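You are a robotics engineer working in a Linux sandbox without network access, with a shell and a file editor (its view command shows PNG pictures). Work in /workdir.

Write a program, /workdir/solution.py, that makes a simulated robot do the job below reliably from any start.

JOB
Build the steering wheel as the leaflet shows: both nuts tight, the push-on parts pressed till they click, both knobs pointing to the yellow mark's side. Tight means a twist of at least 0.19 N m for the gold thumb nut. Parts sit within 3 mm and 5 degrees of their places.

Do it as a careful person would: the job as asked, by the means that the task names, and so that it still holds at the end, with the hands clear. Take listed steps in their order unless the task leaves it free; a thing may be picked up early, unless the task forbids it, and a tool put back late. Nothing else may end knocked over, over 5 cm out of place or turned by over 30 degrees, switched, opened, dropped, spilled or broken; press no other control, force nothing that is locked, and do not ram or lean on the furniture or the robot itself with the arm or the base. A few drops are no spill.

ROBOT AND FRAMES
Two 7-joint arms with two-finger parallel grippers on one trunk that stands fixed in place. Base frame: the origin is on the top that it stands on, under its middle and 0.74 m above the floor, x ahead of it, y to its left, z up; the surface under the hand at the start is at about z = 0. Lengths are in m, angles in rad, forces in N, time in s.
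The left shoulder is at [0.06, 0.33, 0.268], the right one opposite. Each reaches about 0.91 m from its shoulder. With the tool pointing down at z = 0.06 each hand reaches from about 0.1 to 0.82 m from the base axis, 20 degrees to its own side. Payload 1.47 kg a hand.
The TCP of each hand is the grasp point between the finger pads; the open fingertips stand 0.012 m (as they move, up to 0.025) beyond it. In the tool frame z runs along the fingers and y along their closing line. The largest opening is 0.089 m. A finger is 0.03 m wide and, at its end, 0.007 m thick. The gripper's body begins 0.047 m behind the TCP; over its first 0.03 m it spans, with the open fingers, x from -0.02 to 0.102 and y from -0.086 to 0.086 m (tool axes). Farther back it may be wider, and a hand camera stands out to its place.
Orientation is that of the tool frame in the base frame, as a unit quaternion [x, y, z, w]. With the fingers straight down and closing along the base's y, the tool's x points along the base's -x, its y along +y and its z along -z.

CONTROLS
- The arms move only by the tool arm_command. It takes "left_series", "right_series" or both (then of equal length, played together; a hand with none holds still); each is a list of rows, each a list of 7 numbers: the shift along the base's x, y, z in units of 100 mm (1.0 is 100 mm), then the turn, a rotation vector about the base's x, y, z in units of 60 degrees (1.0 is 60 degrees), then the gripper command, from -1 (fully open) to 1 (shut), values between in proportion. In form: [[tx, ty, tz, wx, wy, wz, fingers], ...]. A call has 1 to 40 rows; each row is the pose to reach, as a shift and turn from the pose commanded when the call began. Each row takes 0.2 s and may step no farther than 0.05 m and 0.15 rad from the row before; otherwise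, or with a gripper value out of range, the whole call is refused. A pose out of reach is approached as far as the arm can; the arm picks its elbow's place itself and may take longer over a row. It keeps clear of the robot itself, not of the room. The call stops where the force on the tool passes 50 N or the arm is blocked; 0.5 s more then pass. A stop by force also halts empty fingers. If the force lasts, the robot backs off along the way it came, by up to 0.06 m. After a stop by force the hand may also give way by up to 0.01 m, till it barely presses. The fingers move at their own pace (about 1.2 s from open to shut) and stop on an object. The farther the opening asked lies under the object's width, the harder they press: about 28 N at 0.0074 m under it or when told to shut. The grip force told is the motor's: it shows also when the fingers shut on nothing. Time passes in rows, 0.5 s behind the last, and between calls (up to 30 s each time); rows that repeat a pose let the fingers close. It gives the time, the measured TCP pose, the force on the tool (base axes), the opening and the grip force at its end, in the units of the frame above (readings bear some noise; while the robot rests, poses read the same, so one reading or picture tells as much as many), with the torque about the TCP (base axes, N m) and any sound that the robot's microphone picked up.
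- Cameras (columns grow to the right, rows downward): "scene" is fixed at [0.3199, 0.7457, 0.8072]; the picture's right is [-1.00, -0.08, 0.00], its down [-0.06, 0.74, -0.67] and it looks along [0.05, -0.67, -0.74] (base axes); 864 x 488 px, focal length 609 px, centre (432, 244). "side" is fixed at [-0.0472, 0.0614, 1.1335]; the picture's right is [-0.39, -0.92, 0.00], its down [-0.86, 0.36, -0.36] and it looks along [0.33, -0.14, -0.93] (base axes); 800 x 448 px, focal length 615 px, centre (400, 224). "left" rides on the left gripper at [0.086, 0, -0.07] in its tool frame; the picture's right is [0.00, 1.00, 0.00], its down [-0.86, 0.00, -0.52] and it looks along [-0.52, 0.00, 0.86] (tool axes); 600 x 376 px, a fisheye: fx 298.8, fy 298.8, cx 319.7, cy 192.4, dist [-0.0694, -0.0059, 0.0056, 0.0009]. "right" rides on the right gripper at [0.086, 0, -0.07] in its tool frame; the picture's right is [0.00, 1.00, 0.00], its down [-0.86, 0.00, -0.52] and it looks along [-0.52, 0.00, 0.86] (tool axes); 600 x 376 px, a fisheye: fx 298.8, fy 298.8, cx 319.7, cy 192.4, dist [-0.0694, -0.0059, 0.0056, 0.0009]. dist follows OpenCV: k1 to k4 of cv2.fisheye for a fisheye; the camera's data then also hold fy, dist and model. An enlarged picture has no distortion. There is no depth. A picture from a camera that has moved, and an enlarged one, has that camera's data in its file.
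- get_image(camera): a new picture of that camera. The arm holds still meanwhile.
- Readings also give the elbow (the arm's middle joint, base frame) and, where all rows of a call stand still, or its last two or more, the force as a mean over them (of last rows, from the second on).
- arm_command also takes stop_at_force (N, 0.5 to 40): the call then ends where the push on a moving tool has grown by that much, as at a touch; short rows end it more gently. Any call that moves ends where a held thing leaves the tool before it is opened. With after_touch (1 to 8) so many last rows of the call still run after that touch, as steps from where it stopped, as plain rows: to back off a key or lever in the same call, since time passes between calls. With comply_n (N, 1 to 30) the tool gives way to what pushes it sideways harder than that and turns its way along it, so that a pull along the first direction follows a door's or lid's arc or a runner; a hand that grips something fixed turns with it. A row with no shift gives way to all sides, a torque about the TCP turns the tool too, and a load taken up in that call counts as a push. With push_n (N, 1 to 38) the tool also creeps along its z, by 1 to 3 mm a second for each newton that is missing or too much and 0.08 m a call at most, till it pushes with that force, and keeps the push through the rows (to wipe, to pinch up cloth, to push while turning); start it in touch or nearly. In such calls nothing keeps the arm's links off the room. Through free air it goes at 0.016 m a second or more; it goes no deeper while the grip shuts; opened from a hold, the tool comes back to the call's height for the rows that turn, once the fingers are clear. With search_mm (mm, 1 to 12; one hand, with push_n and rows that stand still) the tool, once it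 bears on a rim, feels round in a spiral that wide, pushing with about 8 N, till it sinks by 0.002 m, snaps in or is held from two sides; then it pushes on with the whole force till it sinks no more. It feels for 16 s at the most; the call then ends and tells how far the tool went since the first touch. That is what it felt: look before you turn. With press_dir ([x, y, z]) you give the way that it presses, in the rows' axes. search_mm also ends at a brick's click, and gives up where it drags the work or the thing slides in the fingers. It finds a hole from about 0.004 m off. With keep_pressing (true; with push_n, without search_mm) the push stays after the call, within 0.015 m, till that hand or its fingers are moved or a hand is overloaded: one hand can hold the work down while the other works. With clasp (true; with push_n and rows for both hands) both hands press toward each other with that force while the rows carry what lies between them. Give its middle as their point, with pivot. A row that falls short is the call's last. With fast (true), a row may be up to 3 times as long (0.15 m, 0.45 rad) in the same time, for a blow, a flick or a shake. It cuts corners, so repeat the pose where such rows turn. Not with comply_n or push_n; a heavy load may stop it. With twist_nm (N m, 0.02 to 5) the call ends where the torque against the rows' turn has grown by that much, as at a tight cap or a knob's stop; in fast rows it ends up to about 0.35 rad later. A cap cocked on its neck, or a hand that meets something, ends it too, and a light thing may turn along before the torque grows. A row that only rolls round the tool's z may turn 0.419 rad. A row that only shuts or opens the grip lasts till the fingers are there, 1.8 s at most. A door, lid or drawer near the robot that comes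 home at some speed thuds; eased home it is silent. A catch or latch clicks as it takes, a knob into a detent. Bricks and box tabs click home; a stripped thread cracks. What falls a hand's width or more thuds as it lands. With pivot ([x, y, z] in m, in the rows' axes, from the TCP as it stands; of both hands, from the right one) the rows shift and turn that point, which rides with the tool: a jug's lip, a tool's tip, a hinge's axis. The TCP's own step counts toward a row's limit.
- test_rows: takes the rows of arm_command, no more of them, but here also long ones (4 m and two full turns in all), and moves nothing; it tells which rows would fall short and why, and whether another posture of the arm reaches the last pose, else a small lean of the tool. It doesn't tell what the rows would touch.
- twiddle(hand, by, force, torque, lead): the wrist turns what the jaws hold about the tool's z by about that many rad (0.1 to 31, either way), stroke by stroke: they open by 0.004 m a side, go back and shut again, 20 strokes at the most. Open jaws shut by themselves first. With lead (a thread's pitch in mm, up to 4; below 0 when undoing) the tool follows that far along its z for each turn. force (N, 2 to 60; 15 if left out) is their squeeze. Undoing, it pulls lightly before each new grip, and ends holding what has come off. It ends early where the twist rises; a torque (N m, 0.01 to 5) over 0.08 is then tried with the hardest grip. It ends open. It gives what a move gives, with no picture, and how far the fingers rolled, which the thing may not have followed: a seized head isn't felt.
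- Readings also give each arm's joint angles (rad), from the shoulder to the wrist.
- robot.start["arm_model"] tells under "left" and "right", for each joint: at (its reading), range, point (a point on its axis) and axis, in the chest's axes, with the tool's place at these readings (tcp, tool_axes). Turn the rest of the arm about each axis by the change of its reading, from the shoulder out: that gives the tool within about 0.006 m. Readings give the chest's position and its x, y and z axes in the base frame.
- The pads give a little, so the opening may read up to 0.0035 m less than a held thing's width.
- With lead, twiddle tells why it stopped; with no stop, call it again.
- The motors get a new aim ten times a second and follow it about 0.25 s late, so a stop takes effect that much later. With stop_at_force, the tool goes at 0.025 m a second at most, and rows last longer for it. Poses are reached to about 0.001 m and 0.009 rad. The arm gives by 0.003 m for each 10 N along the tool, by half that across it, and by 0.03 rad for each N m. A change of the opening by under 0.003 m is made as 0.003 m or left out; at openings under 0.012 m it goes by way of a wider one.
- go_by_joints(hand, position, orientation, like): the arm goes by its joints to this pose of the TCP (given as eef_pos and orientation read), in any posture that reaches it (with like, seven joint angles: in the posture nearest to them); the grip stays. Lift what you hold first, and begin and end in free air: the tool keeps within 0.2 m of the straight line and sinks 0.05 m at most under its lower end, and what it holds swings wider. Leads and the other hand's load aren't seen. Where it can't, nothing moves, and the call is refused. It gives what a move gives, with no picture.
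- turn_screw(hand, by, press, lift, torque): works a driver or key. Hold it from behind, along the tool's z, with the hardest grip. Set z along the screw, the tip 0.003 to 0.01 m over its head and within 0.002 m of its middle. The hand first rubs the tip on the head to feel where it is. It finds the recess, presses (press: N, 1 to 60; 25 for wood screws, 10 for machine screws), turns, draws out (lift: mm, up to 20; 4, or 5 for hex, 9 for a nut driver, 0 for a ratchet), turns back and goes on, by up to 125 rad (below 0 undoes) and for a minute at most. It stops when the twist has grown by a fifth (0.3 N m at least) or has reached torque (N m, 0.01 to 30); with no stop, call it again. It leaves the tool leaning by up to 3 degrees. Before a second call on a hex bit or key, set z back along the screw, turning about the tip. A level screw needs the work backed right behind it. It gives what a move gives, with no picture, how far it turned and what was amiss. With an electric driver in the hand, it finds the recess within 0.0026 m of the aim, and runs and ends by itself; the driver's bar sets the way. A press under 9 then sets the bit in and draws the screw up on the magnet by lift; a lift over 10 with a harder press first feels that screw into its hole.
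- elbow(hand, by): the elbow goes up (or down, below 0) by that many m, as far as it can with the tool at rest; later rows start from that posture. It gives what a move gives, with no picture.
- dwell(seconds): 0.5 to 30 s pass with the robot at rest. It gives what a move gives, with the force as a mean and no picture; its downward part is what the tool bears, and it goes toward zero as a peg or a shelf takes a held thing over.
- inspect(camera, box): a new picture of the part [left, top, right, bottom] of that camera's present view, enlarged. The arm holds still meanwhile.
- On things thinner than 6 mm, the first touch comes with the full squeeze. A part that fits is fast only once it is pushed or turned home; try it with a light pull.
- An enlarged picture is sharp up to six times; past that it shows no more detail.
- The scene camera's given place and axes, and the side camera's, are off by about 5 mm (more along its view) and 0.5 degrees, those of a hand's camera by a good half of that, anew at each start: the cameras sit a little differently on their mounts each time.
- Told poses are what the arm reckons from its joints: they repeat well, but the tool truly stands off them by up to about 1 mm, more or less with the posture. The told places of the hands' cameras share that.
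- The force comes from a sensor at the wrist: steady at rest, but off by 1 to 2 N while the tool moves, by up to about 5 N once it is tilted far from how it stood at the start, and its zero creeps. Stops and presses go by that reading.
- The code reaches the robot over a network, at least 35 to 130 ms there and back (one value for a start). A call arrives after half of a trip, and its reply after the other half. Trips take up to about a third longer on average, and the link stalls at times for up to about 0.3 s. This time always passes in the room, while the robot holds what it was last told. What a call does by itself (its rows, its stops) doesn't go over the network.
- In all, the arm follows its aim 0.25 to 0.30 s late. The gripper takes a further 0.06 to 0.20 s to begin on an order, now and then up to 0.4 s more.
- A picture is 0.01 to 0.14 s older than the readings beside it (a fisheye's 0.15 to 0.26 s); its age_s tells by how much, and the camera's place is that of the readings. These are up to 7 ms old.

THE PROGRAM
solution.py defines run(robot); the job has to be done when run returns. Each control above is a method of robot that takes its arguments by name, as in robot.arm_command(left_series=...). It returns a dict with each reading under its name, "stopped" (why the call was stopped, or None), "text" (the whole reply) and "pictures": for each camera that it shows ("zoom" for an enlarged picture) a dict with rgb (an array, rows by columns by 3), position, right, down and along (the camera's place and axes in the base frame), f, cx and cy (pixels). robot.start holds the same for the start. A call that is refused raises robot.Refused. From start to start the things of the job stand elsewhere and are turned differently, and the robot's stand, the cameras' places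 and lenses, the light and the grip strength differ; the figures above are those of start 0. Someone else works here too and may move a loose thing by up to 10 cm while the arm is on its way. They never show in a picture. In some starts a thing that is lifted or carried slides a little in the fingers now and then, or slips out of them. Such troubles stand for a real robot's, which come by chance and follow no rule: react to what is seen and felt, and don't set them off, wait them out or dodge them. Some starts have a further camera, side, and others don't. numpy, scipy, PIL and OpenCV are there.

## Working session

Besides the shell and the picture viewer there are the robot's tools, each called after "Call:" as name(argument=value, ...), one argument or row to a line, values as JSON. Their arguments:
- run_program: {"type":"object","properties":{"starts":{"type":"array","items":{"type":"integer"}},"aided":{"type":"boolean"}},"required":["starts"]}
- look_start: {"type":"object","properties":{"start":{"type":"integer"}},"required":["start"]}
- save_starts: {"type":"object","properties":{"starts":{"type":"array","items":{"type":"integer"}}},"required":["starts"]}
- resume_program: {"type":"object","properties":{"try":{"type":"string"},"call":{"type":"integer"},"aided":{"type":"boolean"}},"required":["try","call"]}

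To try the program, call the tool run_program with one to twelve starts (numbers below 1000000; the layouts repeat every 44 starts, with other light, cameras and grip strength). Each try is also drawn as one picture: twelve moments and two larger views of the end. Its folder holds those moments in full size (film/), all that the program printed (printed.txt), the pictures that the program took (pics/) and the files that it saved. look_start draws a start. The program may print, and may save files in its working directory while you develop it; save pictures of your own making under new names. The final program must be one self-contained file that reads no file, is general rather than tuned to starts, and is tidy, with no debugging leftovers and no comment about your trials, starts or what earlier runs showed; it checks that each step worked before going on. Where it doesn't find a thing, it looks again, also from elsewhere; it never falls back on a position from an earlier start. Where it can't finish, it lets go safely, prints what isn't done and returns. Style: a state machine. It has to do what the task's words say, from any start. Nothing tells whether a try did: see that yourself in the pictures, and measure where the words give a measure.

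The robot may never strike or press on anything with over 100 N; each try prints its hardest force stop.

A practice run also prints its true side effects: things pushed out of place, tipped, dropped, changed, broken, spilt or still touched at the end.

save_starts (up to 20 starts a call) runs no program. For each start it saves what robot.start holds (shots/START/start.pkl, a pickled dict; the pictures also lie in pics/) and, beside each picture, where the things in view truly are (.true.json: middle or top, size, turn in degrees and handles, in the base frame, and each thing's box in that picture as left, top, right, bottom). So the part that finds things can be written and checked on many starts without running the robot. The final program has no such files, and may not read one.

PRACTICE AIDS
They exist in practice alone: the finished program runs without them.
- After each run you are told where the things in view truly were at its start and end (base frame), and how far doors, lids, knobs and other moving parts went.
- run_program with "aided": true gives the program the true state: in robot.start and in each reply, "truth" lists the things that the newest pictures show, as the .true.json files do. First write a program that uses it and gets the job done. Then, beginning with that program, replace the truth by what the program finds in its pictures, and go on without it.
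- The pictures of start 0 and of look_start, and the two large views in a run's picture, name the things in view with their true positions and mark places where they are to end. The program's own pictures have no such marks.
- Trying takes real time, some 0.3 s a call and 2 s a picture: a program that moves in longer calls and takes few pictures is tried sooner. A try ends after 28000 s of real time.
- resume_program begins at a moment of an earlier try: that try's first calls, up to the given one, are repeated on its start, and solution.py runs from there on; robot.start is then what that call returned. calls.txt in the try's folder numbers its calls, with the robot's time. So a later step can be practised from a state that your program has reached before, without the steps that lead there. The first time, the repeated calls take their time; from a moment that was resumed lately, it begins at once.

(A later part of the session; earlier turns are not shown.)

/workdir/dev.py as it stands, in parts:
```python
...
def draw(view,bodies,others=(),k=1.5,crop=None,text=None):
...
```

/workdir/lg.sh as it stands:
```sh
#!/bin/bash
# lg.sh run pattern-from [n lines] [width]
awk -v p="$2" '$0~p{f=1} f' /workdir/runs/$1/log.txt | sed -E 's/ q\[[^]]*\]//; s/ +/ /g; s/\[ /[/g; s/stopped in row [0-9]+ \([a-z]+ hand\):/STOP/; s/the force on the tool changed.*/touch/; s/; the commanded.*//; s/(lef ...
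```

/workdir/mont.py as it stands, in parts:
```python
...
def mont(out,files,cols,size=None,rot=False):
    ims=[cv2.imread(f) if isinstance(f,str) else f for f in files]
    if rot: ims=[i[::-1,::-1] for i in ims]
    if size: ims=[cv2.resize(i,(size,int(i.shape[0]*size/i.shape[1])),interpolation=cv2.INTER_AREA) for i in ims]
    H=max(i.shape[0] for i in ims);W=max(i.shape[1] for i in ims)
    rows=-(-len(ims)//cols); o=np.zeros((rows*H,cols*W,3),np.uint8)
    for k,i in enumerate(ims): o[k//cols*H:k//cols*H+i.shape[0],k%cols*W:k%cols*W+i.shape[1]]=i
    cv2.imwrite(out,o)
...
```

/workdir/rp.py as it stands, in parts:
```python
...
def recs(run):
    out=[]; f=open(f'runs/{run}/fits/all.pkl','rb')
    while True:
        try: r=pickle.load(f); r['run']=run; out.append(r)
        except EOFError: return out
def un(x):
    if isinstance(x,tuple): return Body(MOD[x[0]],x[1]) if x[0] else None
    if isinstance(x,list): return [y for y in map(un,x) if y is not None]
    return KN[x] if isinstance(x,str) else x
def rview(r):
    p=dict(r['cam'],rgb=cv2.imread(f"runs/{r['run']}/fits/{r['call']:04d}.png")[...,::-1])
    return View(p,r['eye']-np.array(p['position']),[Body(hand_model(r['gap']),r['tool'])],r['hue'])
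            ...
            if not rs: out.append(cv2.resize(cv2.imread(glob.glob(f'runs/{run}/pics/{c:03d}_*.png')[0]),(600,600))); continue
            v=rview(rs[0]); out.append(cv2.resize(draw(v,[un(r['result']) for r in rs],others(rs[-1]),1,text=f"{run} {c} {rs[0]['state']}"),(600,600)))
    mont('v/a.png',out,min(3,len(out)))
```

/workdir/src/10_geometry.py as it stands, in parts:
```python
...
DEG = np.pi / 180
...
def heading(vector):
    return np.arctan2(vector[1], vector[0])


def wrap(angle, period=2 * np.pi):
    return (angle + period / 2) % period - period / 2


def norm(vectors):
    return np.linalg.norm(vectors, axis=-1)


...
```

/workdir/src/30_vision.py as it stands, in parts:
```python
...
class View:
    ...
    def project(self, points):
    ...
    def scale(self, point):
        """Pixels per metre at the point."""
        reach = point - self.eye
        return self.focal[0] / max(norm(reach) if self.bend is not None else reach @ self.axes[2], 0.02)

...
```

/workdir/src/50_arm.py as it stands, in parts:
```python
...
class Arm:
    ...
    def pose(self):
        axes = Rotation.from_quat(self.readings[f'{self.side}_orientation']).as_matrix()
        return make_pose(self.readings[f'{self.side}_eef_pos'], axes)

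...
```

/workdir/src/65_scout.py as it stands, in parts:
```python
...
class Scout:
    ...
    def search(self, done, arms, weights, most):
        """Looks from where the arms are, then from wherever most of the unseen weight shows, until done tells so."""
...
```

```bash
cd /workdir && ./lg.sh 025_start9 "== INSERT green cap" 26 200; echo; ./lg.sh 025_start10 "== INSERT green cap" 26 200
```

```text
== INSERT green cap (58, 36) t936 real 3132
 473 t939 a11 r [365.6 71.8 100.2] y-30.3 l-0.1 g18.7 F[-0.3 0. 1. ] {'sf': 3} STOP touch
== FASTEN green cap (58, 36) t939 real 3141
 474 t940 a3 r [365.7 72. 100. ] y-30.1 l-0.1 g18.7 F[-5.3 -7. 16.7] {'push_n': 16}
 475 t942 a3 r [365.8 72.1 99.5] y-30.1 l-0.2 g18.7 F[-7.8 -10.6 24.3] {'push_n': 24}
 476 t943 a3 r [365.7 72.1 96. ] y-30.1 l-0.2 g18.7 F[-8.7 -12.2 26. ] {'push_n': 30}
 477 t945 a1 r [365.6 71.8 96.3] y-30.3 l-0.1 g23.5 F[-0.1 0.2 0.2] 
 478 t946 a2 r [364.9 72.1 128.7] y-30.1 l-0.1 g23.5 F[-0.1 0. 0. ] 
 479 t947 a1 r [365.2 72. 129. ] y-30.3 l-0.1 g0.0 F[-0.2 0.1 -0.1] 
 480 t948 a1 r [364. 72.2 117.8] y-30.3 l0.3 g0.0 F[-0.2 0.1 0.2] 
 481 t950 a7 r [364.5 72.5 110.2] y-30.3 l0.3 g0.0 F[-0.4 0. 0.8] {'sf': 3} STOP touch
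 482 t951 a3 r [364.7 73.2 108.4] y-30.1 l0.2 g0.0 F[-9.3 -11.1 28.3] {'push_n': 30} heard: snap
 483 t952 a2 r [364.4 72.3 139.4] y-30.3 l0.3 g0.0 F[-0.4 0.4 0.3] 
 RAISED Blocked ['fasten:1691', 'press:1718', 'rise:856', 'move:853', 'follow:847', 'command:835', 'conclude:831']
== BLOCKED green cap (58, 36) t952 real 3208
 484 t954 a1 r [364.1 72.6 160.1] y-30.3 l0.3 g0.0 F[-0.2 0.2 -0.1] {'sf': 20}
== FIND green cap (58, 36) t954 real 3212
 settle #486 sh0.32 su0.79 ev278 leaflet [622.5 73.5 132.7] y-89.5 t55.0 ERR [2.5 8.5 -0.3] y-0.5 T0
 487 t957 go_b0 r [406.1 -130.4 359.7] y-59.8 l19.8 g0.0 F[-0.2 -0.1 0.3] 
 settle #489 sh0.67 su0.55 ev90 leaflet [620.5 61.5 132.7] y-89.3 t55.0 ERR [0.5 -3.5 -0.3] y-0.3 T0
 490 t962 go_b0 r [276.9 -205.3 359.6] y-150.0 l20.1 g0.0 F[-0.3 0.5 0.2] 
 settle #492 sh0.00 su0.00 ev0 leaflet [601.2 128.4 132.7] y-90.5 t55.0
 493 t966 go_b0 l [260.4 676.1 359.7] y-120.0 l19.9 g49.9 F[-0.4 0.2 0.1] 
 settle #495 sh0.33 su0.58 ev59 leaflet [617.1 51.2 132.7] y-89.1 t55.0
 496 t971 go_b0 r [310.2 -329.9 360.2] y89.9 l19.9 g0.0 F[0. 0.3 -0.2] 
 settle #498 sh0.35 su0.83 ev306 leaflet [605.5 75.5 132.7] y-84.6 t55.0

== INSERT green cap (58, 36) t934 real 3129
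 456 t937 a11 r [415.6 -76.7 100.3] y91.8 l-0.0 g18.9 F[0. -0.1 0.1] {'sf': 3} STOP touch
== FASTEN green cap (58, 36) t937 real 3138
 457 t938 a3 r [415.8 -76.6 100.1] y91.8 l-0.0 g18.9 F[-5.8 -4.4 16.6] {'push_n': 16}
 458 t940 a3 r [415.6 -76.4 98.7] y91.8 l-0.2 g18.9 F[-8. -5.6 22. ] {'push_n': 24}
 459 t941 a3 r [416.1 -75.9 95.7] y91.8 l-0.1 g18.9 F[-11.4 -6.6 28.6] {'push_n': 30}
 460 t943 a1 r [415.9 -76.1 95.8] y91.8 l-0.0 g23.7 F[-0.2 -0.1 -0.3] 
 461 t944 a2 r [414.8 -77.9 126.7] y91.8 l-0.0 g23.7 F[-0.3 -0.3 -0.2] 
 RAISED Blocked ['fasten:1691', 'press:1709', 'let_go:1696', 'rise:856', 'move:853', 'follow:847', 'command:835', 'conclude:831']
== BLOCKED green cap (58, 36) t944 real 3190
 462 t946 a2 r [415.4 -77.4 156.5] y91.8 l-0.0 g24.0 F[-0.1 0.1 -0.4] {'sf': 20}
== FIND green cap (58, 36) t946 real 3194
 settle #464 sh0.28 su1.00 ev432 leaflet [673.8 -14.7 132.7] y-90.5 t55.0 ERR [-0.2 8.3 -0.3] y0.5 T0
 465 t950 go_b0 r [406.2 -130.7 360.5] y120.0 l19.8 g23.7 F[-0.4 0.1 0.6] 
 settle #467 sh0.53 su0.76 ev411 leaflet [672.4 -25.5 132.7] y-90.4 t55.0 ERR [-1.6 -2.5 -0.3] y0.6 T0
 468 t953 go_b0 r [309.5 -330.5 359.9] y90.0 l19.8 g23.7 F[0.2 0.1 0.3] 
 settle #470 sh0.34 su0.60 ev100 leaflet [672. -16.3 132.7] y-90.3 t55.0
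 471 t957 go_b0 l [185.6 546.4 360.3] y-120.2 l19.9 g49.9 F[-1.2 -0.1 -0.3] 
 settle #473 sh0.38 su0.94 ev423 leaflet [675.2 -24.2 132.7] y-90.6 t55.0
 474 t962 go_b0 r [310.4 -330.3 360.1] y179.9 l20.1 g23.7 F[-0.5 0.1 -0.2] 
 settle #476 sh0.30 su0.92 ev362 leaflet [672.9 -20. 132.7] y-90.4 t55.0
 477 t967 go_b0 l [309.9 330.4 359.9] y-90.1 l20.0 g49.9 F[-1. 0.5 -0.4] 
 settle #479 sh0.29 su0.88 ev303 leaflet [660.5 -26.2 132.7] y-94.6 t55.0
 480 t971 go_b0 r [460.2 -330.1 359.7] y179.9 l20.0 g23.7 F[-0.6 0.4 -0.3] 
 settle #482 sh0.44 su0.56 ev68 leaflet [670.7 -31.5 132.7] y-90.4 t55.0
 483 t976 go_b0 l [184.8 113.7 360.4] y119.8 l19.9 g49.9 F[0.1 -0.1 0.9] 
```

```bash
cd /workdir && for s in 10 9; do grep "^==" runs/025_start$s/log.txt | awk '{printf "%s%s ", ($2=="CHOOSE"?"\n":""), $2 ":" $(NF-2)}' | cut -c1-300 | head -13; echo; done; ./lg.sh 025_start10 "== GRASP orange" 60 190 | grep -v "^ plan"
```

```text
SURVEY:t0 
CHOOSE:t38 PLAN:t38 APPROACH:t38 PLAN:t55 APPROACH:t55 GRASP:t61 CARRY:t67 ALIGN:t74 INSERT:t76 FASTEN:t81 CHECK:t83 
CHOOSE:t86 PLAN:t86 APPROACH:t86 GRASP:t94 SET_DOWN:t102 PLAN:t111 APPROACH:t111 GRASP:t122 SET_DOWN:t129 PLAN:t146 APPROACH:t146 GRASP:t164 CARRY:t171 ALIGN:t175 INSERT:t177 FASTEN:t180 CHECK:t184 
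CHOOSE:t185 PLAN:t185 APPROACH:t185 GRASP:t200 SET_DOWN:t208 PLAN:t218 APPROACH:t218 GRASP:t237 CARRY:t244 ALIGN:t252 INSERT:t255 FASTEN:t258 CHECK:t263 
CHOOSE:t264 PLAN:t264 APPROACH:t264 GRASP:t274 CARRY:t281 ALIGN:t287 INSERT:t289 FASTEN:t293 CHECK:t295 
CHOOSE:t297 PLAN:t297 APPROACH:t297 GRASP:t304 CARRY:t310 ALIGN:t313 INSERT:t317 FASTEN:t330 CHECK:t463 
CHOOSE:t465 PLAN:t465 APPROACH:t465 GRASP:t482 CARRY:t487 ALIGN:t491 INSERT:t493 ALIGN:t514 INSERT:t518 FASTEN:t530 CHECK:t673 
CHOOSE:t675 PLAN:t675 APPROACH:t675 GRASP:t689 CARRY:t695 ALIGN:t702 INSERT:t704 FASTEN:t707 CHECK:t721 
CHOOSE:t724 PLAN:t724 APPROACH:t724 GRASP:t738 CARRY:t744 ALIGN:t750 INSERT:t753 FASTEN:t756 CHECK:t761 
CHOOSE:t764 PLAN:t764 APPROACH:t764 GRASP:t778 SET_DOWN:t784 PLAN:t794 APPROACH:t794 GRASP:t803 CARRY:t808 ALIGN:t814 INSERT:t816 FASTEN:t818 CHECK:t824 
CHOOSE:t826 PLAN:t826 APPROACH:t826 GRASP:t842 CARRY:t848 ALIGN:t853 INSERT:t854 FASTEN:t866 CHECK:t879 
CHOOSE:t882 PLAN:t882 APPROACH:t882 GRASP:t897 SET_DOWN:t903 PLAN:t913 APPROACH:t913 GRASP:t923 CARRY:t928 ALIGN:t932 INSERT:t934 FASTEN:t937 BLOCKED:t944 FIND:t946 FINISH:t1063 

SURVEY:t0 
CHOOSE:t37 PLAN:t37 APPROACH:t37 GRASP:t56 CARRY:t62 ALIGN:t68 INSERT:t70 FASTEN:t74 CHECK:t76 
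CHOOSE:t79 PLAN:t79 APPROACH:t79 GRASP:t88 SET_DOWN:t94 DROPPED:t98 FIND:t102 PLAN:t103 APPROACH:t103 GRASP:t123 SET_DOWN:t130 PLAN:t139 APPROACH:t139 PLAN:t147 APPROACH:t147 GRASP:t157 SET_DOWN:t164 PLAN:t179 APPROACH:t179 GRASP:t194 CARRY:t200 ALIGN:t206 INSERT:t208 FASTEN:t211 CHECK:t215 
CHOOSE:t216 PLAN:t216 APPROACH:t216 PLAN:t226 APPROACH:t226 GRASP:t236 SET_DOWN:t243 DROPPED:t245 FIND:t249 PLAN:t250 APPROACH:t250 GRASP:t264 SET_DOWN:t271 PLAN:t280 APPROACH:t280 GRASP:t293 CARRY:t300 ALIGN:t306 INSERT:t308 FASTEN:t311 CHECK:t325 
CHOOSE:t327 PLAN:t327 APPROACH:t327 GRASP:t340 CARRY:t346 ALIGN:t352 INSERT:t356 FASTEN:t359 CHECK:t361 
CHOOSE:t364 PLAN:t364 APPROACH:t364 GRASP:t376 CARRY:t382 ALIGN:t385 INSERT:t387 FASTEN:t394 CHECK:t524 
CHOOSE:t527 PLAN:t527 APPROACH:t527 GRASP:t535 CARRY:t541 ALIGN:t546 INSERT:t550 ALIGN:t570 INSERT:t572 FASTEN:t580 CHECK:t729 
CHOOSE:t731 PLAN:t731 APPROACH:t731 GRASP:t744 CARRY:t750 ALIGN:t757 INSERT:t762 FASTEN:t772 CHECK:t777 
CHOOSE:t780 PLAN:t780 APPROACH:t780 FIND:t792 PLAN:t792 APPROACH:t792 GRASP:t804 CARRY:t810 ALIGN:t818 INSERT:t820 FASTEN:t823 CHECK:t836 
CHOOSE:t838 PLAN:t838 APPROACH:t838 GRASP:t848 CARRY:t854 ALIGN:t858 INSERT:t860 FASTEN:t869 CHECK:t882 
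CHOOSE:t884 PLAN:t884 APPROACH:t884 GRASP:t891 CARRY:t896 ALIGN:t900 INSERT:t902 FASTEN:t905 CHECK:t909 
CHOOSE:t911 PLAN:t911 APPROACH:t911 GRASP:t924 CARRY:t930 ALIGN:t934 INSERT:t936 FASTEN:t939 BLOCKED:t952 FIND:t954 FINISH:t1087 

== GRASP orange knob (-35, -33) t689 real 2265
 285 t690 a1 r [258.2 -455.4 55.3] y138.3 l-0.1 g36.5 F[-0.1 -0.2 0.1] 
 286 t692 a7 r [258.6 -455.2 29.3] y138.3 l-0.1 g36.5 F[-0.1 -0.1 0.1] {'sf': 5}
 287 t694 a1 r [258.5 -455.3 29.3] y137.8 l0.0 g19.8 F[-0.3 -0.2 0.1] 
 288 t695 a2 r [257.9 -455.1 49.4] y137.8 l0.0 g19.8 F[-0.2 -0.3 -0.5] 
== CARRY orange knob (-35, -33) t695 real 2276
 290 t702 a33 r [345. 16.8 118.2] y88.9 l0.2 g19.8 F[-0.1 -0.2 -0.1] 
== ALIGN orange knob (-35, -33) t702 real 2300
 settle #292 sh0.34 su0.97 ev431 face plate [376.4 -20.4 73.9] y-91.3 t0.1 ERR [-0.6 -0.4 -0.1] y-0.3 T0
 settle #292 sh0.86 su0.87 ev77 orange knob [344. 15.7 98.8] y-95.7 t0.2 ERR [-1. -0.3 0.8] y-5.7 T0
 293 t704 a1 r [345.1 16.5 118.2] y93.2 l0.2 g19.8 F[0.1 -0.3 -0.2] 
== INSERT orange knob (-35, -33) t704 real 2310
 294 t707 a11 r [345.5 16.5 101.5] y93.2 l0.2 g19.8 F[0. -0.2 0.6] {'sf': 3} STOP touch
== FASTEN orange knob (-35, -33) t707 real 2325
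 295 t708 a3 r [345.5 16.9 100.2] y93.2 l0.2 g19.8 F[-5.4 -5.9 17.5] {'push_n': 16}
 296 t710 a3 r [345.6 18. 96.3] y93.3 l0.1 g19.8 F[-5. -4.1 17.6] {'push_n': 24}
 297 t711 a3 r [345.8 18.2 95.5] y93.4 l0.2 g19.8 F[-8.9 -8.5 30.8] {'push_n': 30}
 298 t713 a1 r [345.8 17.9 95.8] y93.4 l0.2 g25.3 F[0.1 0.1 0.2] 
 299 t714 a2 r [344.7 15.9 127.3] y93.4 l0.1 g25.3 F[-0.1 -0.1 -0.1] 
 300 t716 a1 r [344.8 15.8 127.1] y93.4 l0.2 g0.0 F[-0.2 0. -0.2] 
 301 t717 a1 r [345.5 14.9 122.8] y93.4 l0.2 g0.0 F[0. -0.2 -0.5] 
 302 t719 a7 r [345. 15.9 114.8] y93.4 l0.2 g0.0 F[-0.1 -0.3 0.5] {'sf': 3} STOP touch
 303 t720 a3 r [345.1 15.8 113.3] y93.4 l0.3 g0.0 F[-9.7 -10.9 29.3] {'push_n': 30} heard: snap
 304 t721 a2 r [344.6 15.5 145.6] y93.3 l0.1 g0.0 F[-0.5 -0.1 -0.6] 
== CHECK orange knob (-35, -33) t721 real 2392
 305 t722 a1 r [345. 15.2 145.6] y93.3 l-0.2 g49.6 F[-0.2 -0.1 -0.4] 
 settle #307 sh0.34 su0.99 ev454 face plate [376.9 -20. 73.9] y-91.4 t0.2 ERR [-1.1 -1. -0.1] y0.6 T0
 settle #307 sh1.00 su0.96 ev110 orange knob [344.6 15.9 80.3] y-82.0 t0.5 ERR [-1.4 -0.1 0.3] y1.0 T0
== CHOOSE orange knob (-35, -33) t724 real 2399
== PLAN purple knob (35, -33) t724 real 2399
== APPROACH purple knob (35, -33) t724 real 2399
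 308 t726 go_b0 r [455. -367.8 317.8] y104.9 l6.7 g49.6 F[-0.6 -0.2 0. ] 
 309 t729 go_b0 r [185. -547.1 480.9] y120.1 l0.2 g49.6 F[-0.2 -0.2 -0.4] 
 310 t732 go_b0 l [525. 376.2 118.6] y175.1 l0.0 g50.6 F[-0.5 0.4 0.6] 
 locate #312 sh1.00 su1.00 ev118 purple knob [529.2 376.9 9.1] y-6.3 t0.0 ERR [-0.8 0.9 0.1] y-0.3 T0
 recognise #312 sh1.00 su1.00 ev118 purple knob [529.2 376.9 9. ] y-6.3 t0.0 ERR [-0.8 0.9 0. ] y-0.3 T0
 313 t735 a1 l [525.1 376.1 118.6] y174.8 l-0.1 g36.5 F[-0.4 0.4 0.6] 
 314 t737 a2 l [529.1 377.4 64. ] y173.5 l0.2 g36.5 F[-0.5 0.5 0.5] 
 locate #316 sh1.00 su1.00 ev120 purple knob [529.4 376.6 9.1] y-6.4 t0.0 ERR [-0.6 0.6 0.1] y-0.4 T0
 recognise #316 sh1.00 su1.00 ev120 purple knob [529.4 376.6 9. ] y-6.4 t0.0 ERR [-0.6 0.6 0. ] y-0.4 T0
== GRASP purple knob (35, -33) t738 real 2425
 318 t740 a1 l [529.5 376.7 54.9] y173.5 l0.2 g36.5 F[-0.6 0.5 0.4] 
 319 t742 a7 l [529.9 376.6 29. ] y173.5 l0.1 g36.5 F[-0.5 0.4 0.6] {'sf': 5}
 320 t743 a1 l [530. 376.7 29.1] y173.5 l0.2 g19.8 F[-0.4 0.6 0.6] 
 321 t744 a2 l [529.5 376.8 49.4] y173.5 l0.1 g19.8 F[-0.6 0.6 0.3] 
== CARRY purple knob (35, -33) t744 real 2443
 323 t750 a25 l [343.7 -53.8 118.5] y88.7 l0.1 g19.8 F[-0.5 0.6 0.4] 
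== ALIGN purple knob (35, -33) t750 real 2469
 settle #325 sh0.40 su0.94 ev397 face plate [377.2 -18.3 72.4] y-91.2 t0.2 ERR [-0.8 0.7 -1.6] y0.8 T0
 settle #325 sh0.90 su0.83 ev72 purple knob [343.3 -53. 97.9] y-95.7 t1.0 ERR [-0.7 1. -0.1] y-4.7 T0
 326 t753 a1 l [344.3 -53.4 118. ] y93.2 l1.1 g19.8 F[-0.5 0.3 0.6] 
== INSERT purple knob (35, -33) t753 real 2483
 327 t756 a11 l [343.9 -53.4 101.4] y93.2 l1.1 g19.8 F[-0.7 0.6 1.3] {'sf': 3} STOP touch
== FASTEN purple knob (35, -33) t756 real 2499
 328 t757 a3 l [344.1 -53.9 100.9] y93.2 l1.1 g19.8 F[-5.5 7. 17.2] {'push_n': 16}
 329 t758 a3 l [343.7 -54.6 96.8] y93.2 l1.3 g19.8 F[-5.3 5.9 18. ] {'push_n': 24} heard: snap
 330 t760 a1 l [343.7 -54.6 96.7] y93.2 l1.3 g25.3 F[-0.6 0.4 0.6] 
 331 t761 a2 l [343.6 -53.2 133.2] y93.2 l1.1 g25.3 F[-0.3 0.5 0.7] 
== CHECK purple knob (35, -33) t761 real 2532
```

```bash
cd /workdir && grep -A1 "ALIGN.*knob" runs/025_start9/log.txt | head -0; grep "knob \[" runs/025_start9/log.txt | grep settle | sed 's/  */ /g'; cat > t_a.py <<'EOF'
from rp import *
out=[]
for run in ('025_start10','025_start9'):
    for r in recs(run):
        if r['fn']=='settle' and 'knob' in (r['result'][0] or '') and r['state']=='ALIGN':
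            out.append(draw(rview(r),[un(r['result'])],[],3,crop=.016,text=f"{run} {r['call']}"))
mont('v/a.png',out,4)
EOF
python3 t_a.py
```

```text
 settle #340 sh0.88 su0.56 ev13 orange knob [293.3 165.6 94.4] y-100.2 t0.6 ERR [-0.7 -0.4 2.4] y-13.2 T0
 settle #343 sh0.86 su0.66 ev34 orange knob [295. 164.7 96.9] y-78.8 t0.4 ERR [-0. -0.3 0.9] y-0.8 T1
 settle #353 sh1.00 su1.00 ev119 orange knob [295.2 164.6 81. ] y-89.0 t0.5 ERR [ 0.2 -0.4 1. ] y0.0 T0
 settle #382 sh0.86 su0.92 ev88 purple knob [294. 96.8 99.2] y-89.2 t0.2 ERR [-1. 0.8 1.2] y1.8 T0
 settle #397 sh1.00 su1.00 ev120 purple knob [293.6 95.7 81.2] y-93.9 t0.6 ERR [-1.4 0.7 1.2] y0.1 T0
```

View /workdir/v/a.png

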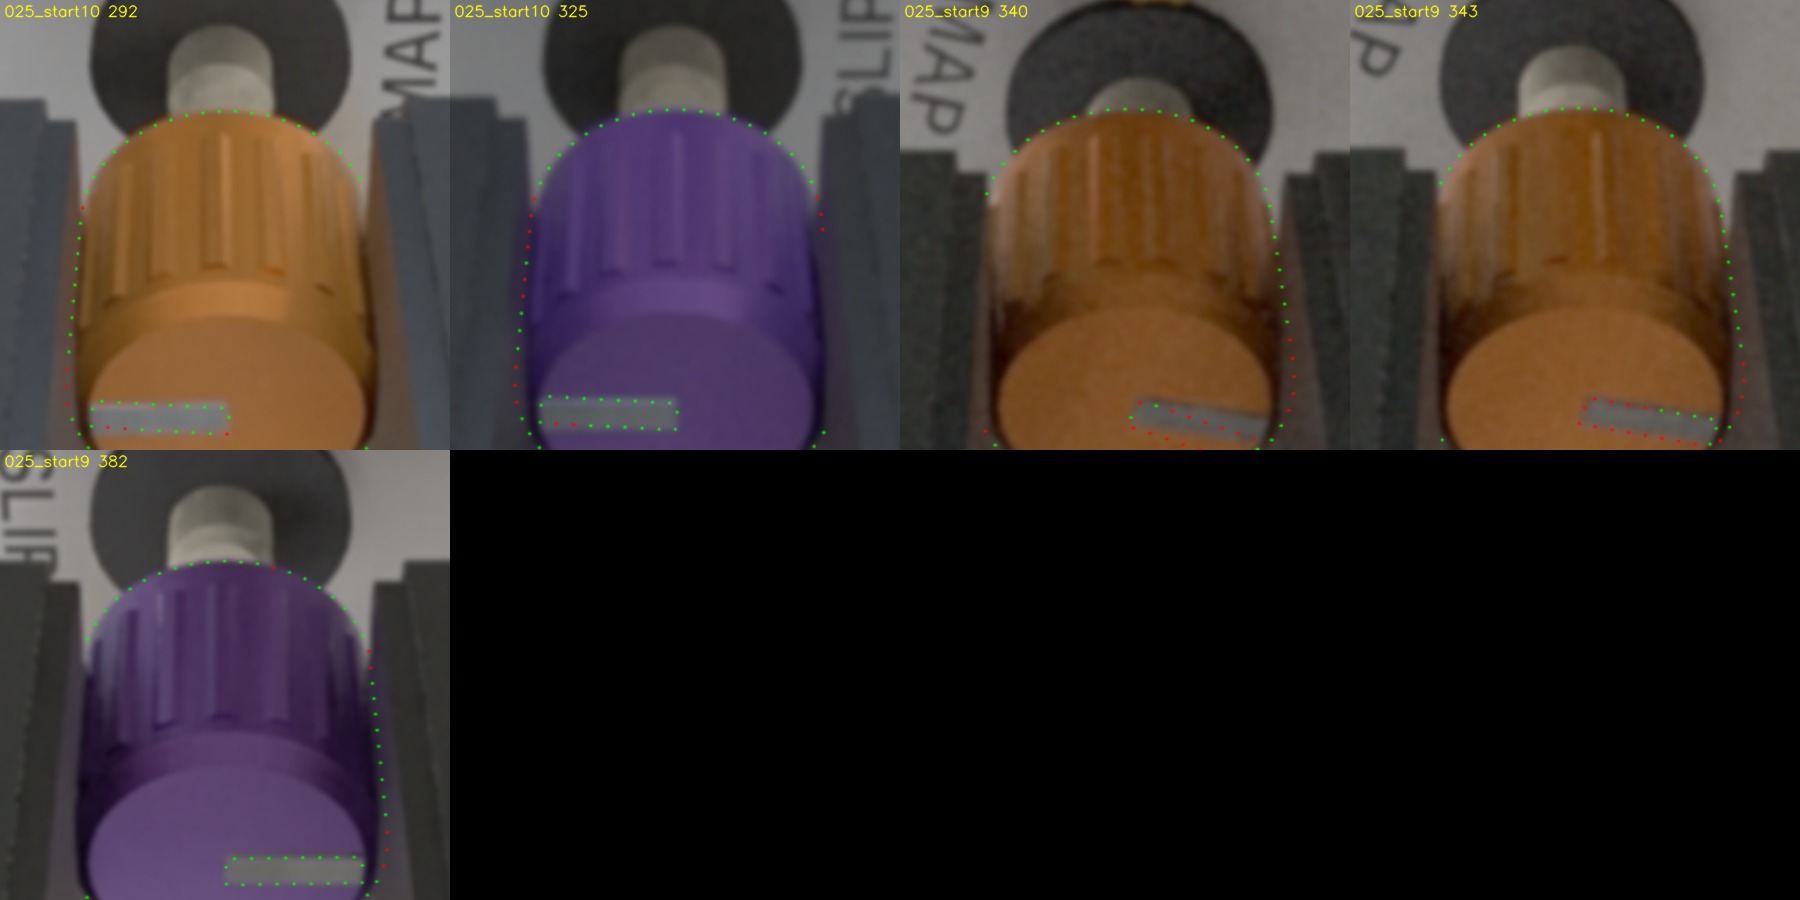

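```bash
cd /workdir && cat > ins.py <<'EOF'
import sys,re
for run in sys.argv[1:]:
    L=open(f'runs/{run}/log.txt').read().split('\n'); st=None; print(run); cur=''
    for l in L:
        if l.startswith('=='):
            st=l.split()[1]
            if st=='ALIGN' or st=='CHOOSE':
                if cur: print(cur)
                cur='  '+' '.join(l.split()[2:4])[:9] if st=='ALIGN' else ''
                E=[]
            continue
        if st=='ALIGN' and 'settle' in l:
            m=re.search(r'#(\d+) sh(\S+) su(\S+).* t([\d.]+) ERR \[(.*)\] y(\S+) T(\S+)',l)
            if m:
                e=[float(x) for x in m[5].split()]; E.append((e,float(m[6]),m[3],m[4],m[7]))
                if len(E)%2==0:
                    a,b=E[-2:]; cur+=f" | #{m[1]} su{a[2]},{b[2]} d({b[0][0]-a[0][0]:.1f},{b[0][1]-a[0][1]:.1f}) z({a[0][2]:.1f},{b[0][2]:.1f}) y{(b[1]-a[1]+90)%180-90:.1f} t{b[3]}/{b[4]}"
            else: cur+=' | noERR'
        if st=='INSERT' and 'search_mm' in l:
            m=re.search(r'touch: \[(.*?)\] stopped[^:]*: (.{12})',l); cur+=' SEARCH '+(str([round(float(x)*1e3,1) for x in m[1].split(',')])+m[2] if m else l[-90:])
        if st=='FASTEN' and 'push_n' in l: cur+=' '+re.search(r"push_n': (\d+)",l)[1]+('t' if ' g0.0' in l else '')+('!' if 'snap' in l else '')
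    if cur: print(cur)
EOF
python3 ins.py 025_start9 025_start10 025_start13 025_start0
```

```text
025_start9
  circuit b | #59 su0.81,0.79 d(1.3,-0.5) z(1.0,0.3) y0.0 t0.1/0
  light bar | #148 su0.46,0.56 d(-0.7,0.7) z(0.7,0.5) y-0.2 t0.9/0 16!
  display ( | #215 su0.87,0.72 d(-0.4,0.4) z(0.5,0.7) y0.0 t0.3/0 16 24 30 30t!
  face plat | #249 su0.91,0.91 d(1.3,0.0) z(0.7,0.7) y-0.3 t0.2/0 | #252 su0.98,0.91 d(0.9,-0.2) z(1.0,0.4) y0.1 t0.2/0
  thumb nut | #278 su0.60,0.81 d(0.4,0.0) z(0.0,-0.2) y-58.6 t3.2/0 SEARCH [-0.6, -0.3, -0.1]it sank and 
  thumb nut | #303 su0.99,0.84 d(0.9,1.9) z(0.3,-1.2) y-86.9 t3.4/0 | #306 su1.00,0.91 d(0.6,2.7) z(0.2,-1.9) y-86.2 t1.4/3 SEARCH : 5, 'search_mm': 3} the left tool went since the first touch: [-0.0011, -0.0008, -0.0014]
  thumb nut | #312 su1.00,0.80 d(0.9,2.1) z(0.4,-1.2) y79.1 t4.5/1 SEARCH [0.1, 0.8, -0.1]it sank and 
  orange kn | #340 su0.78,0.56 d(-0.3,-0.1) z(0.4,2.4) y-12.8 t0.6/0 | #343 su0.81,0.66 d(0.2,0.2) z(-0.1,0.9) y-0.4 t0.4/1 SEARCH [0.2, -1.1, 0.1]it sank and  16 24!
  purple kn | #382 su0.96,0.92 d(0.0,-0.1) z(0.2,1.2) y2.3 t0.2/0 16 24 30 30t!
  red cap | #413 su0.98,0.82 d(0.1,-0.5) z(0.0,-0.1) y-87.3 t0.3/0 SEARCH [-0.1, 1.5, 0.2]it sank and  16 24 30 30t!
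  yellow ca | #445 su0.99,0.82 d(-0.6,0.3) z(-0.3,0.2) y-11.8 t0.2/0 16!
  green cap | #471 su0.97,0.71 d(-0.2,0.0) z(-0.1,0.1) y44.3 t0.3/0 16 24 30 30t!
025_start10
  circuit b | #60 su0.79,0.75 d(0.9,0.6) z(-0.7,-1.1) y-0.1 t0.4/1
  light bar | #128 su0.50,0.58 d(-0.1,-0.6) z(-0.4,0.5) y0.3 t0.5/0 16!
  display ( | #176 su0.87,0.93 d(0.9,0.7) z(-0.3,0.2) y0.1 t0.4/0 16 24!
  face plat | #201 su0.86,0.86 d(2.1,0.3) z(0.9,0.1) y0.1 t0.2/0
  thumb nut | #224 su0.81,0.88 d(0.1,2.1) z(-0.4,-1.8) y1.5 t3.4/0 | #227 su0.79,0.87 d(0.2,2.7) z(-0.4,-2.4) y3.2 t1.0/3 SEARCH [0.2, 4.2, -1.5]it sank and 
  thumb nut | #256 su0.99,0.81 d(-0.5,1.7) z(-1.2,-2.4) y-86.1 t2.6/0 SEARCH n': 5, 'search_mm': 3} the left tool went since the first touch: [0.0017, 0.0008, -0.0005]
  thumb nut | #262 su0.98,0.87 d(-0.7,0.9) z(-1.4,-3.5) y-87.9 t4.2/1 | #265 su0.95,0.85 d(-0.4,2.0) z(-1.2,-3.9) y-86.8 t1.3/4 SEARCH [-1.9, 2.7, -2.0]it sank and 
  orange kn | #292 su0.97,0.87 d(-0.4,0.1) z(-0.1,0.8) y-5.4 t0.2/0 16 24 30 30t!
  purple kn | #325 su0.94,0.83 d(0.1,0.3) z(-1.6,-0.1) y-5.5 t1.0/0 16 24!
  red cap | #373 su0.90,0.71 d(0.6,-0.6) z(-0.3,-0.2) y0.0 t0.0/0 16 24!
  yellow ca | #401 su0.97,0.21 d(-2.7,-4.7) z(-2.6,0.5) y-22.4 t0.2/0 SEARCH [-3.3, 1.2, -3.1]it sank and  16 24 30 30t!
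  green cap | #454 su0.88,0.88 d(0.6,-0.1) z(-0.7,0.5) y79.7 t0.2/0 16 24 30
025_start13
  circuit b | #53 su0.78,0.82 d(0.8,0.5) z(-1.1,-0.9) y0.0 t0.2/0 | #56 su0.72,0.74 d(1.4,0.2) z(-0.7,-0.7) y0.0 t0.2/0
  light bar | #117 su0.62,0.59 d(-0.4,0.5) z(-1.1,-1.2) y0.0 t0.8/0 | #120 su0.60,0.60 d(0.4,1.0) z(-1.6,-1.1) y-0.1 t0.3/1 16!
  display ( | #168 su0.80,0.60 d(-1.6,-0.4) z(-3.0,-1.9) y0.8 t4.0/0 | #171 su0.74,0.62 d(-1.6,0.3) z(-3.0,-1.8) y1.5 t0.8/4 SEARCH [-2.9, 0.1, -8.8]it sank and  16 24 30!
025_start0
  circuit b | #58 su0.67,0.83 d(0.4,0.1) z(-0.3,-0.2) y0.2 t0.3/0
  light bar | #124 su0.62,0.64 d(-0.8,0.4) z(-2.3,-2.4) y-0.3 t0.9/0 | #127 su0.59,0.65 d(0.0,0.1) z(-2.5,-2.0) y0.1 t0.4/1 SEARCH ank and bears again, or is held from two sides; the commanded pose is now the measured one
  display ( | #190 su0.95,0.94 d(-0.1,-0.1) z(-0.6,-0.8) y-0.1 t0.2/0 | #193 su0.68,0.94 d(0.6,-0.3) z(-0.7,-0.0) y0.0 t0.1/0 16 24 30
```

```bash
cd /workdir && cat > ih.py <<'EOF'
from rp import *
out=[]
for a in sys.argv[1:]:
    run,calls=a.split(':'); R=recs(run)
    for c in map(int,calls.split(',')):
        r=[r for r in R if r['call']==c][-1]; b=un(r['result'])
        v=rview(r); im=draw(v,[b],[],2,text=None); c0=v.project(b.middle)*2; rr=int((b.model.span+.004)*v.scale(b.middle)*2)
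        im=cv2.resize(cv2.getRectSubPix(im,(2*rr,2*rr),(float(c0[0]),float(c0[1]))),(450,450)); cv2.putText(im,f"{run} {c}",(4,16),0,0.5,(0,255,255),1,cv2.LINE_AA); out.append(im)
mont('v/a.png',out,4)
EOF
python3 ih.py 025_start9:278,303,148 025_start10:224,256,401,128 025_start13:168
```

```text
(no output)
```

View /workdir/v/a.png

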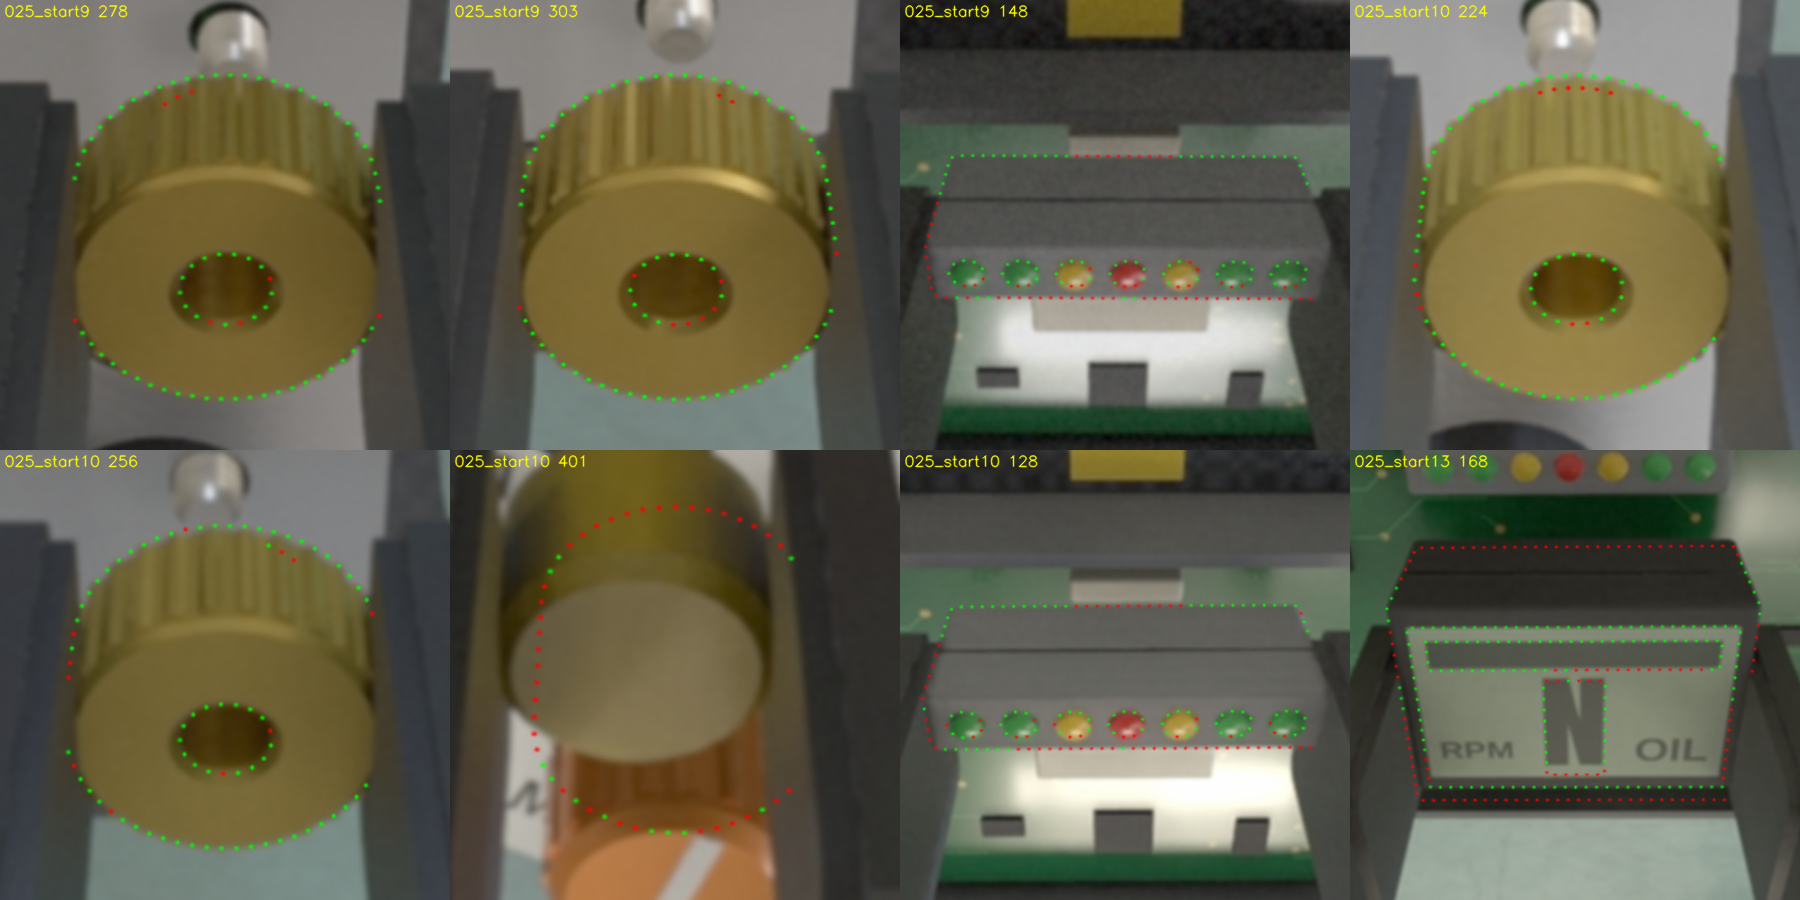

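```bash
cd /workdir && cat > t_held.py <<'EOF'
from rp import *
NM={'circuit board':'board','light bar':'light bar','display':'display','face plate':'face','thumb nut':'nut','orange knob':'orange','purple knob':'purple','red cap':'red button','yellow cap':'yellow','green cap':'green button','blue cap':'blue','hand grip':'grip'}
def tr(r,name,near): return min([t for t in r['truth'] if NM.get(name,name) in t['name']],key=lambda t:norm(np.array(t['centre'])-near))
def cases(runs):
    for run in runs:
        R=[r for r in recs(run) if r['state']=='ALIGN']; last=None
        for a,b in zip(R,R[1:]):
            if a['call']==b['call'] and a is not b and a['result'][0]!=b['result'][0]:
                first=last!=(b['result'][0]) or b['call']-lastcall>12; last=b['result'][0]; lastcall=b['call']; yield run,a,b,first
if __name__=='__main__':
  for run,a,b,first in cases(sys.argv[1:]):
    if not first: continue
    name=b['result'][0]; exp=un(b['args'])[0]; t=tr(b,name,exp.middle); A=b['tool'][:3,:3]
    print(run,b['call'],f'{name:14}',(np.array(t['centre'])-exp.middle)@A*1e3,'yaw %.1f'%(wrap(t['yaw']*DEG-heading(exp.pose[:3,0]))/DEG),'tilt',t['tilt'])
EOF
python3 t_held.py 025_start9 025_start10 025_start13 025_start0; grep -h -B3 -A3 "left the tool" runs/025_start9/log.txt | sed -E 's/ q\[[^]]*\]//; s/ +/ /g' | cut -c1-200
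```

```text
025_start9 59 circuit board  [-0.92  0.21 -0.06] yaw 0.2 tilt 0
025_start9 148 light bar      [1.44 0.26 0.25] yaw -0.0 tilt 0
025_start9 215 display        [ 1.6  -0.35  0.21] yaw 0.3 tilt 0
025_start9 249 face plate     [ 0.99 -0.01 -0.3 ] yaw 0.3 tilt 0
025_start9 278 thumb nut      [ 0.5  -0.03  0.7 ] yaw -123.2 tilt 0
025_start9 303 thumb nut      [ 0.51  0.52 -0.6 ] yaw 85.3 tilt 0
025_start9 340 orange knob    [0.73 0.12 5.75] yaw 3.6 tilt 0
025_start9 382 purple knob    [0.97 0.16 0.25] yaw -0.5 tilt 0
025_start9 413 red cap        [ 0.21  0.25 -0.5 ] yaw 89.4 tilt 0
025_start9 445 yellow cap     [ 0.42 -0.03 -0.3 ] yaw -167.4 tilt 0
025_start9 471 green cap      [ 1.82 -0.32 -0.  ] yaw -44.3 tilt 0
025_start10 60 circuit board  [ 0.06 -0.3   0.32] yaw 0.0 tilt 1
025_start10 128 light bar      [ 0.5  -0.57  0.77] yaw -0.2 tilt 0
025_start10 176 display        [ 1.06 -0.1   0.51] yaw -0.1 tilt 0
025_start10 201 face plate     [ 0.74  0.3  -0.7 ] yaw -0.3 tilt 0
025_start10 224 thumb nut      [-1.5  0.3 -0.5] yaw 177.8 tilt 0
025_start10 256 thumb nut      [ 0.28  0.61 -0.4 ] yaw -95.2 tilt 0
025_start10 292 orange knob    [0.45 0.19 0.45] yaw 1.1 tilt 0
025_start10 325 purple knob    [ 0.26 -0.34  0.45] yaw 0.3 tilt 0
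025_start10 373 red cap        [ 0.45  0.02 -0.5 ] yaw 0.3 tilt 0
025_start10 401 yellow cap     [-0.74  0.07  0.3 ] yaw -157.7 tilt 0
025_start10 454 green cap      [-0.72 -0.26  0.4 ] yaw -79.3 tilt 0
025_start13 53 circuit board  [-0.9  -0.3   0.62] yaw 0.0 tilt 0
025_start13 117 light bar      [-0.24 -0.46  0.09] yaw -0.0 tilt 0
025_start13 168 display        [0.1  0.35 0.31] yaw -0.1 tilt 0
025_start0 58 circuit board  [ 0.69 -0.46  0.13] yaw -0.2 tilt 0
025_start0 124 light bar      [-3.1   0.71 -0.33] yaw -0.1 tilt 0
025_start0 190 display        [-1.23 -0.5  -0.29] yaw -0.2 tilt 0
 77 t93 arm_1 l [143.7 171.1 29.6] y77.0 l-15.0 g20.0 F[-0.8 0.6 0.2] 
 78 t94 arm_2 l [143.9 171.4 49.4] y77.0 l-15.0 g20.0 F[-1.6 0.7 0. ] 
== SET_DOWN light bar (0, 44) t94 real 275
 80 t98 arm_15 l [152.7 -2.8 49.3] y136.9 l-14.9 g0.0 F[-0.7 0.5 0.6] stopped in row 15 (left hand): the held thing left the tool; the commanded pose is now the measured one
 RAISED Dropped ['set_down:1622', 'bring:1615', 'follow:847', 'command:835', 'conclude:829']
== DROPPED light bar (0, 44) t98 real 286
 81 t100 arm_1 l [152.8 -2.7 49.2] y136.9 l-14.9 g49.9 F[-0.5 0.3 0.6] 
--
 171 t242 arm_1 l [173. 302.7 29.9] y-179.3 l-29.9 g42.0 F[0. 0.4 1.4] 
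 172 t243 arm_2 l [172.1 302.7 45.9] y-179.4 l-29.2 g42.0 F[ 1.2 0.8 -13.3] 
== SET_DOWN display (0, 12) t243 real 625
 174 t245 arm_15 l [254.7 337.3 62. ] y-179.1 l-30.3 g21.1 F[-0.3 1.4 1.4] stopped in row 8 (left hand): the held thing left the tool; the commanded pose is now the measured one
 RAISED Dropped ['set_down:1622', 'bring:1615', 'follow:847', 'command:835', 'conclude:829']
== DROPPED display (0, 12) t245 real 631
 175 t247 arm_1 l [254.8 337.3 61.7] y-179.2 l-30.3 g49.9 F[-0.1 0.5 1.3] 
```

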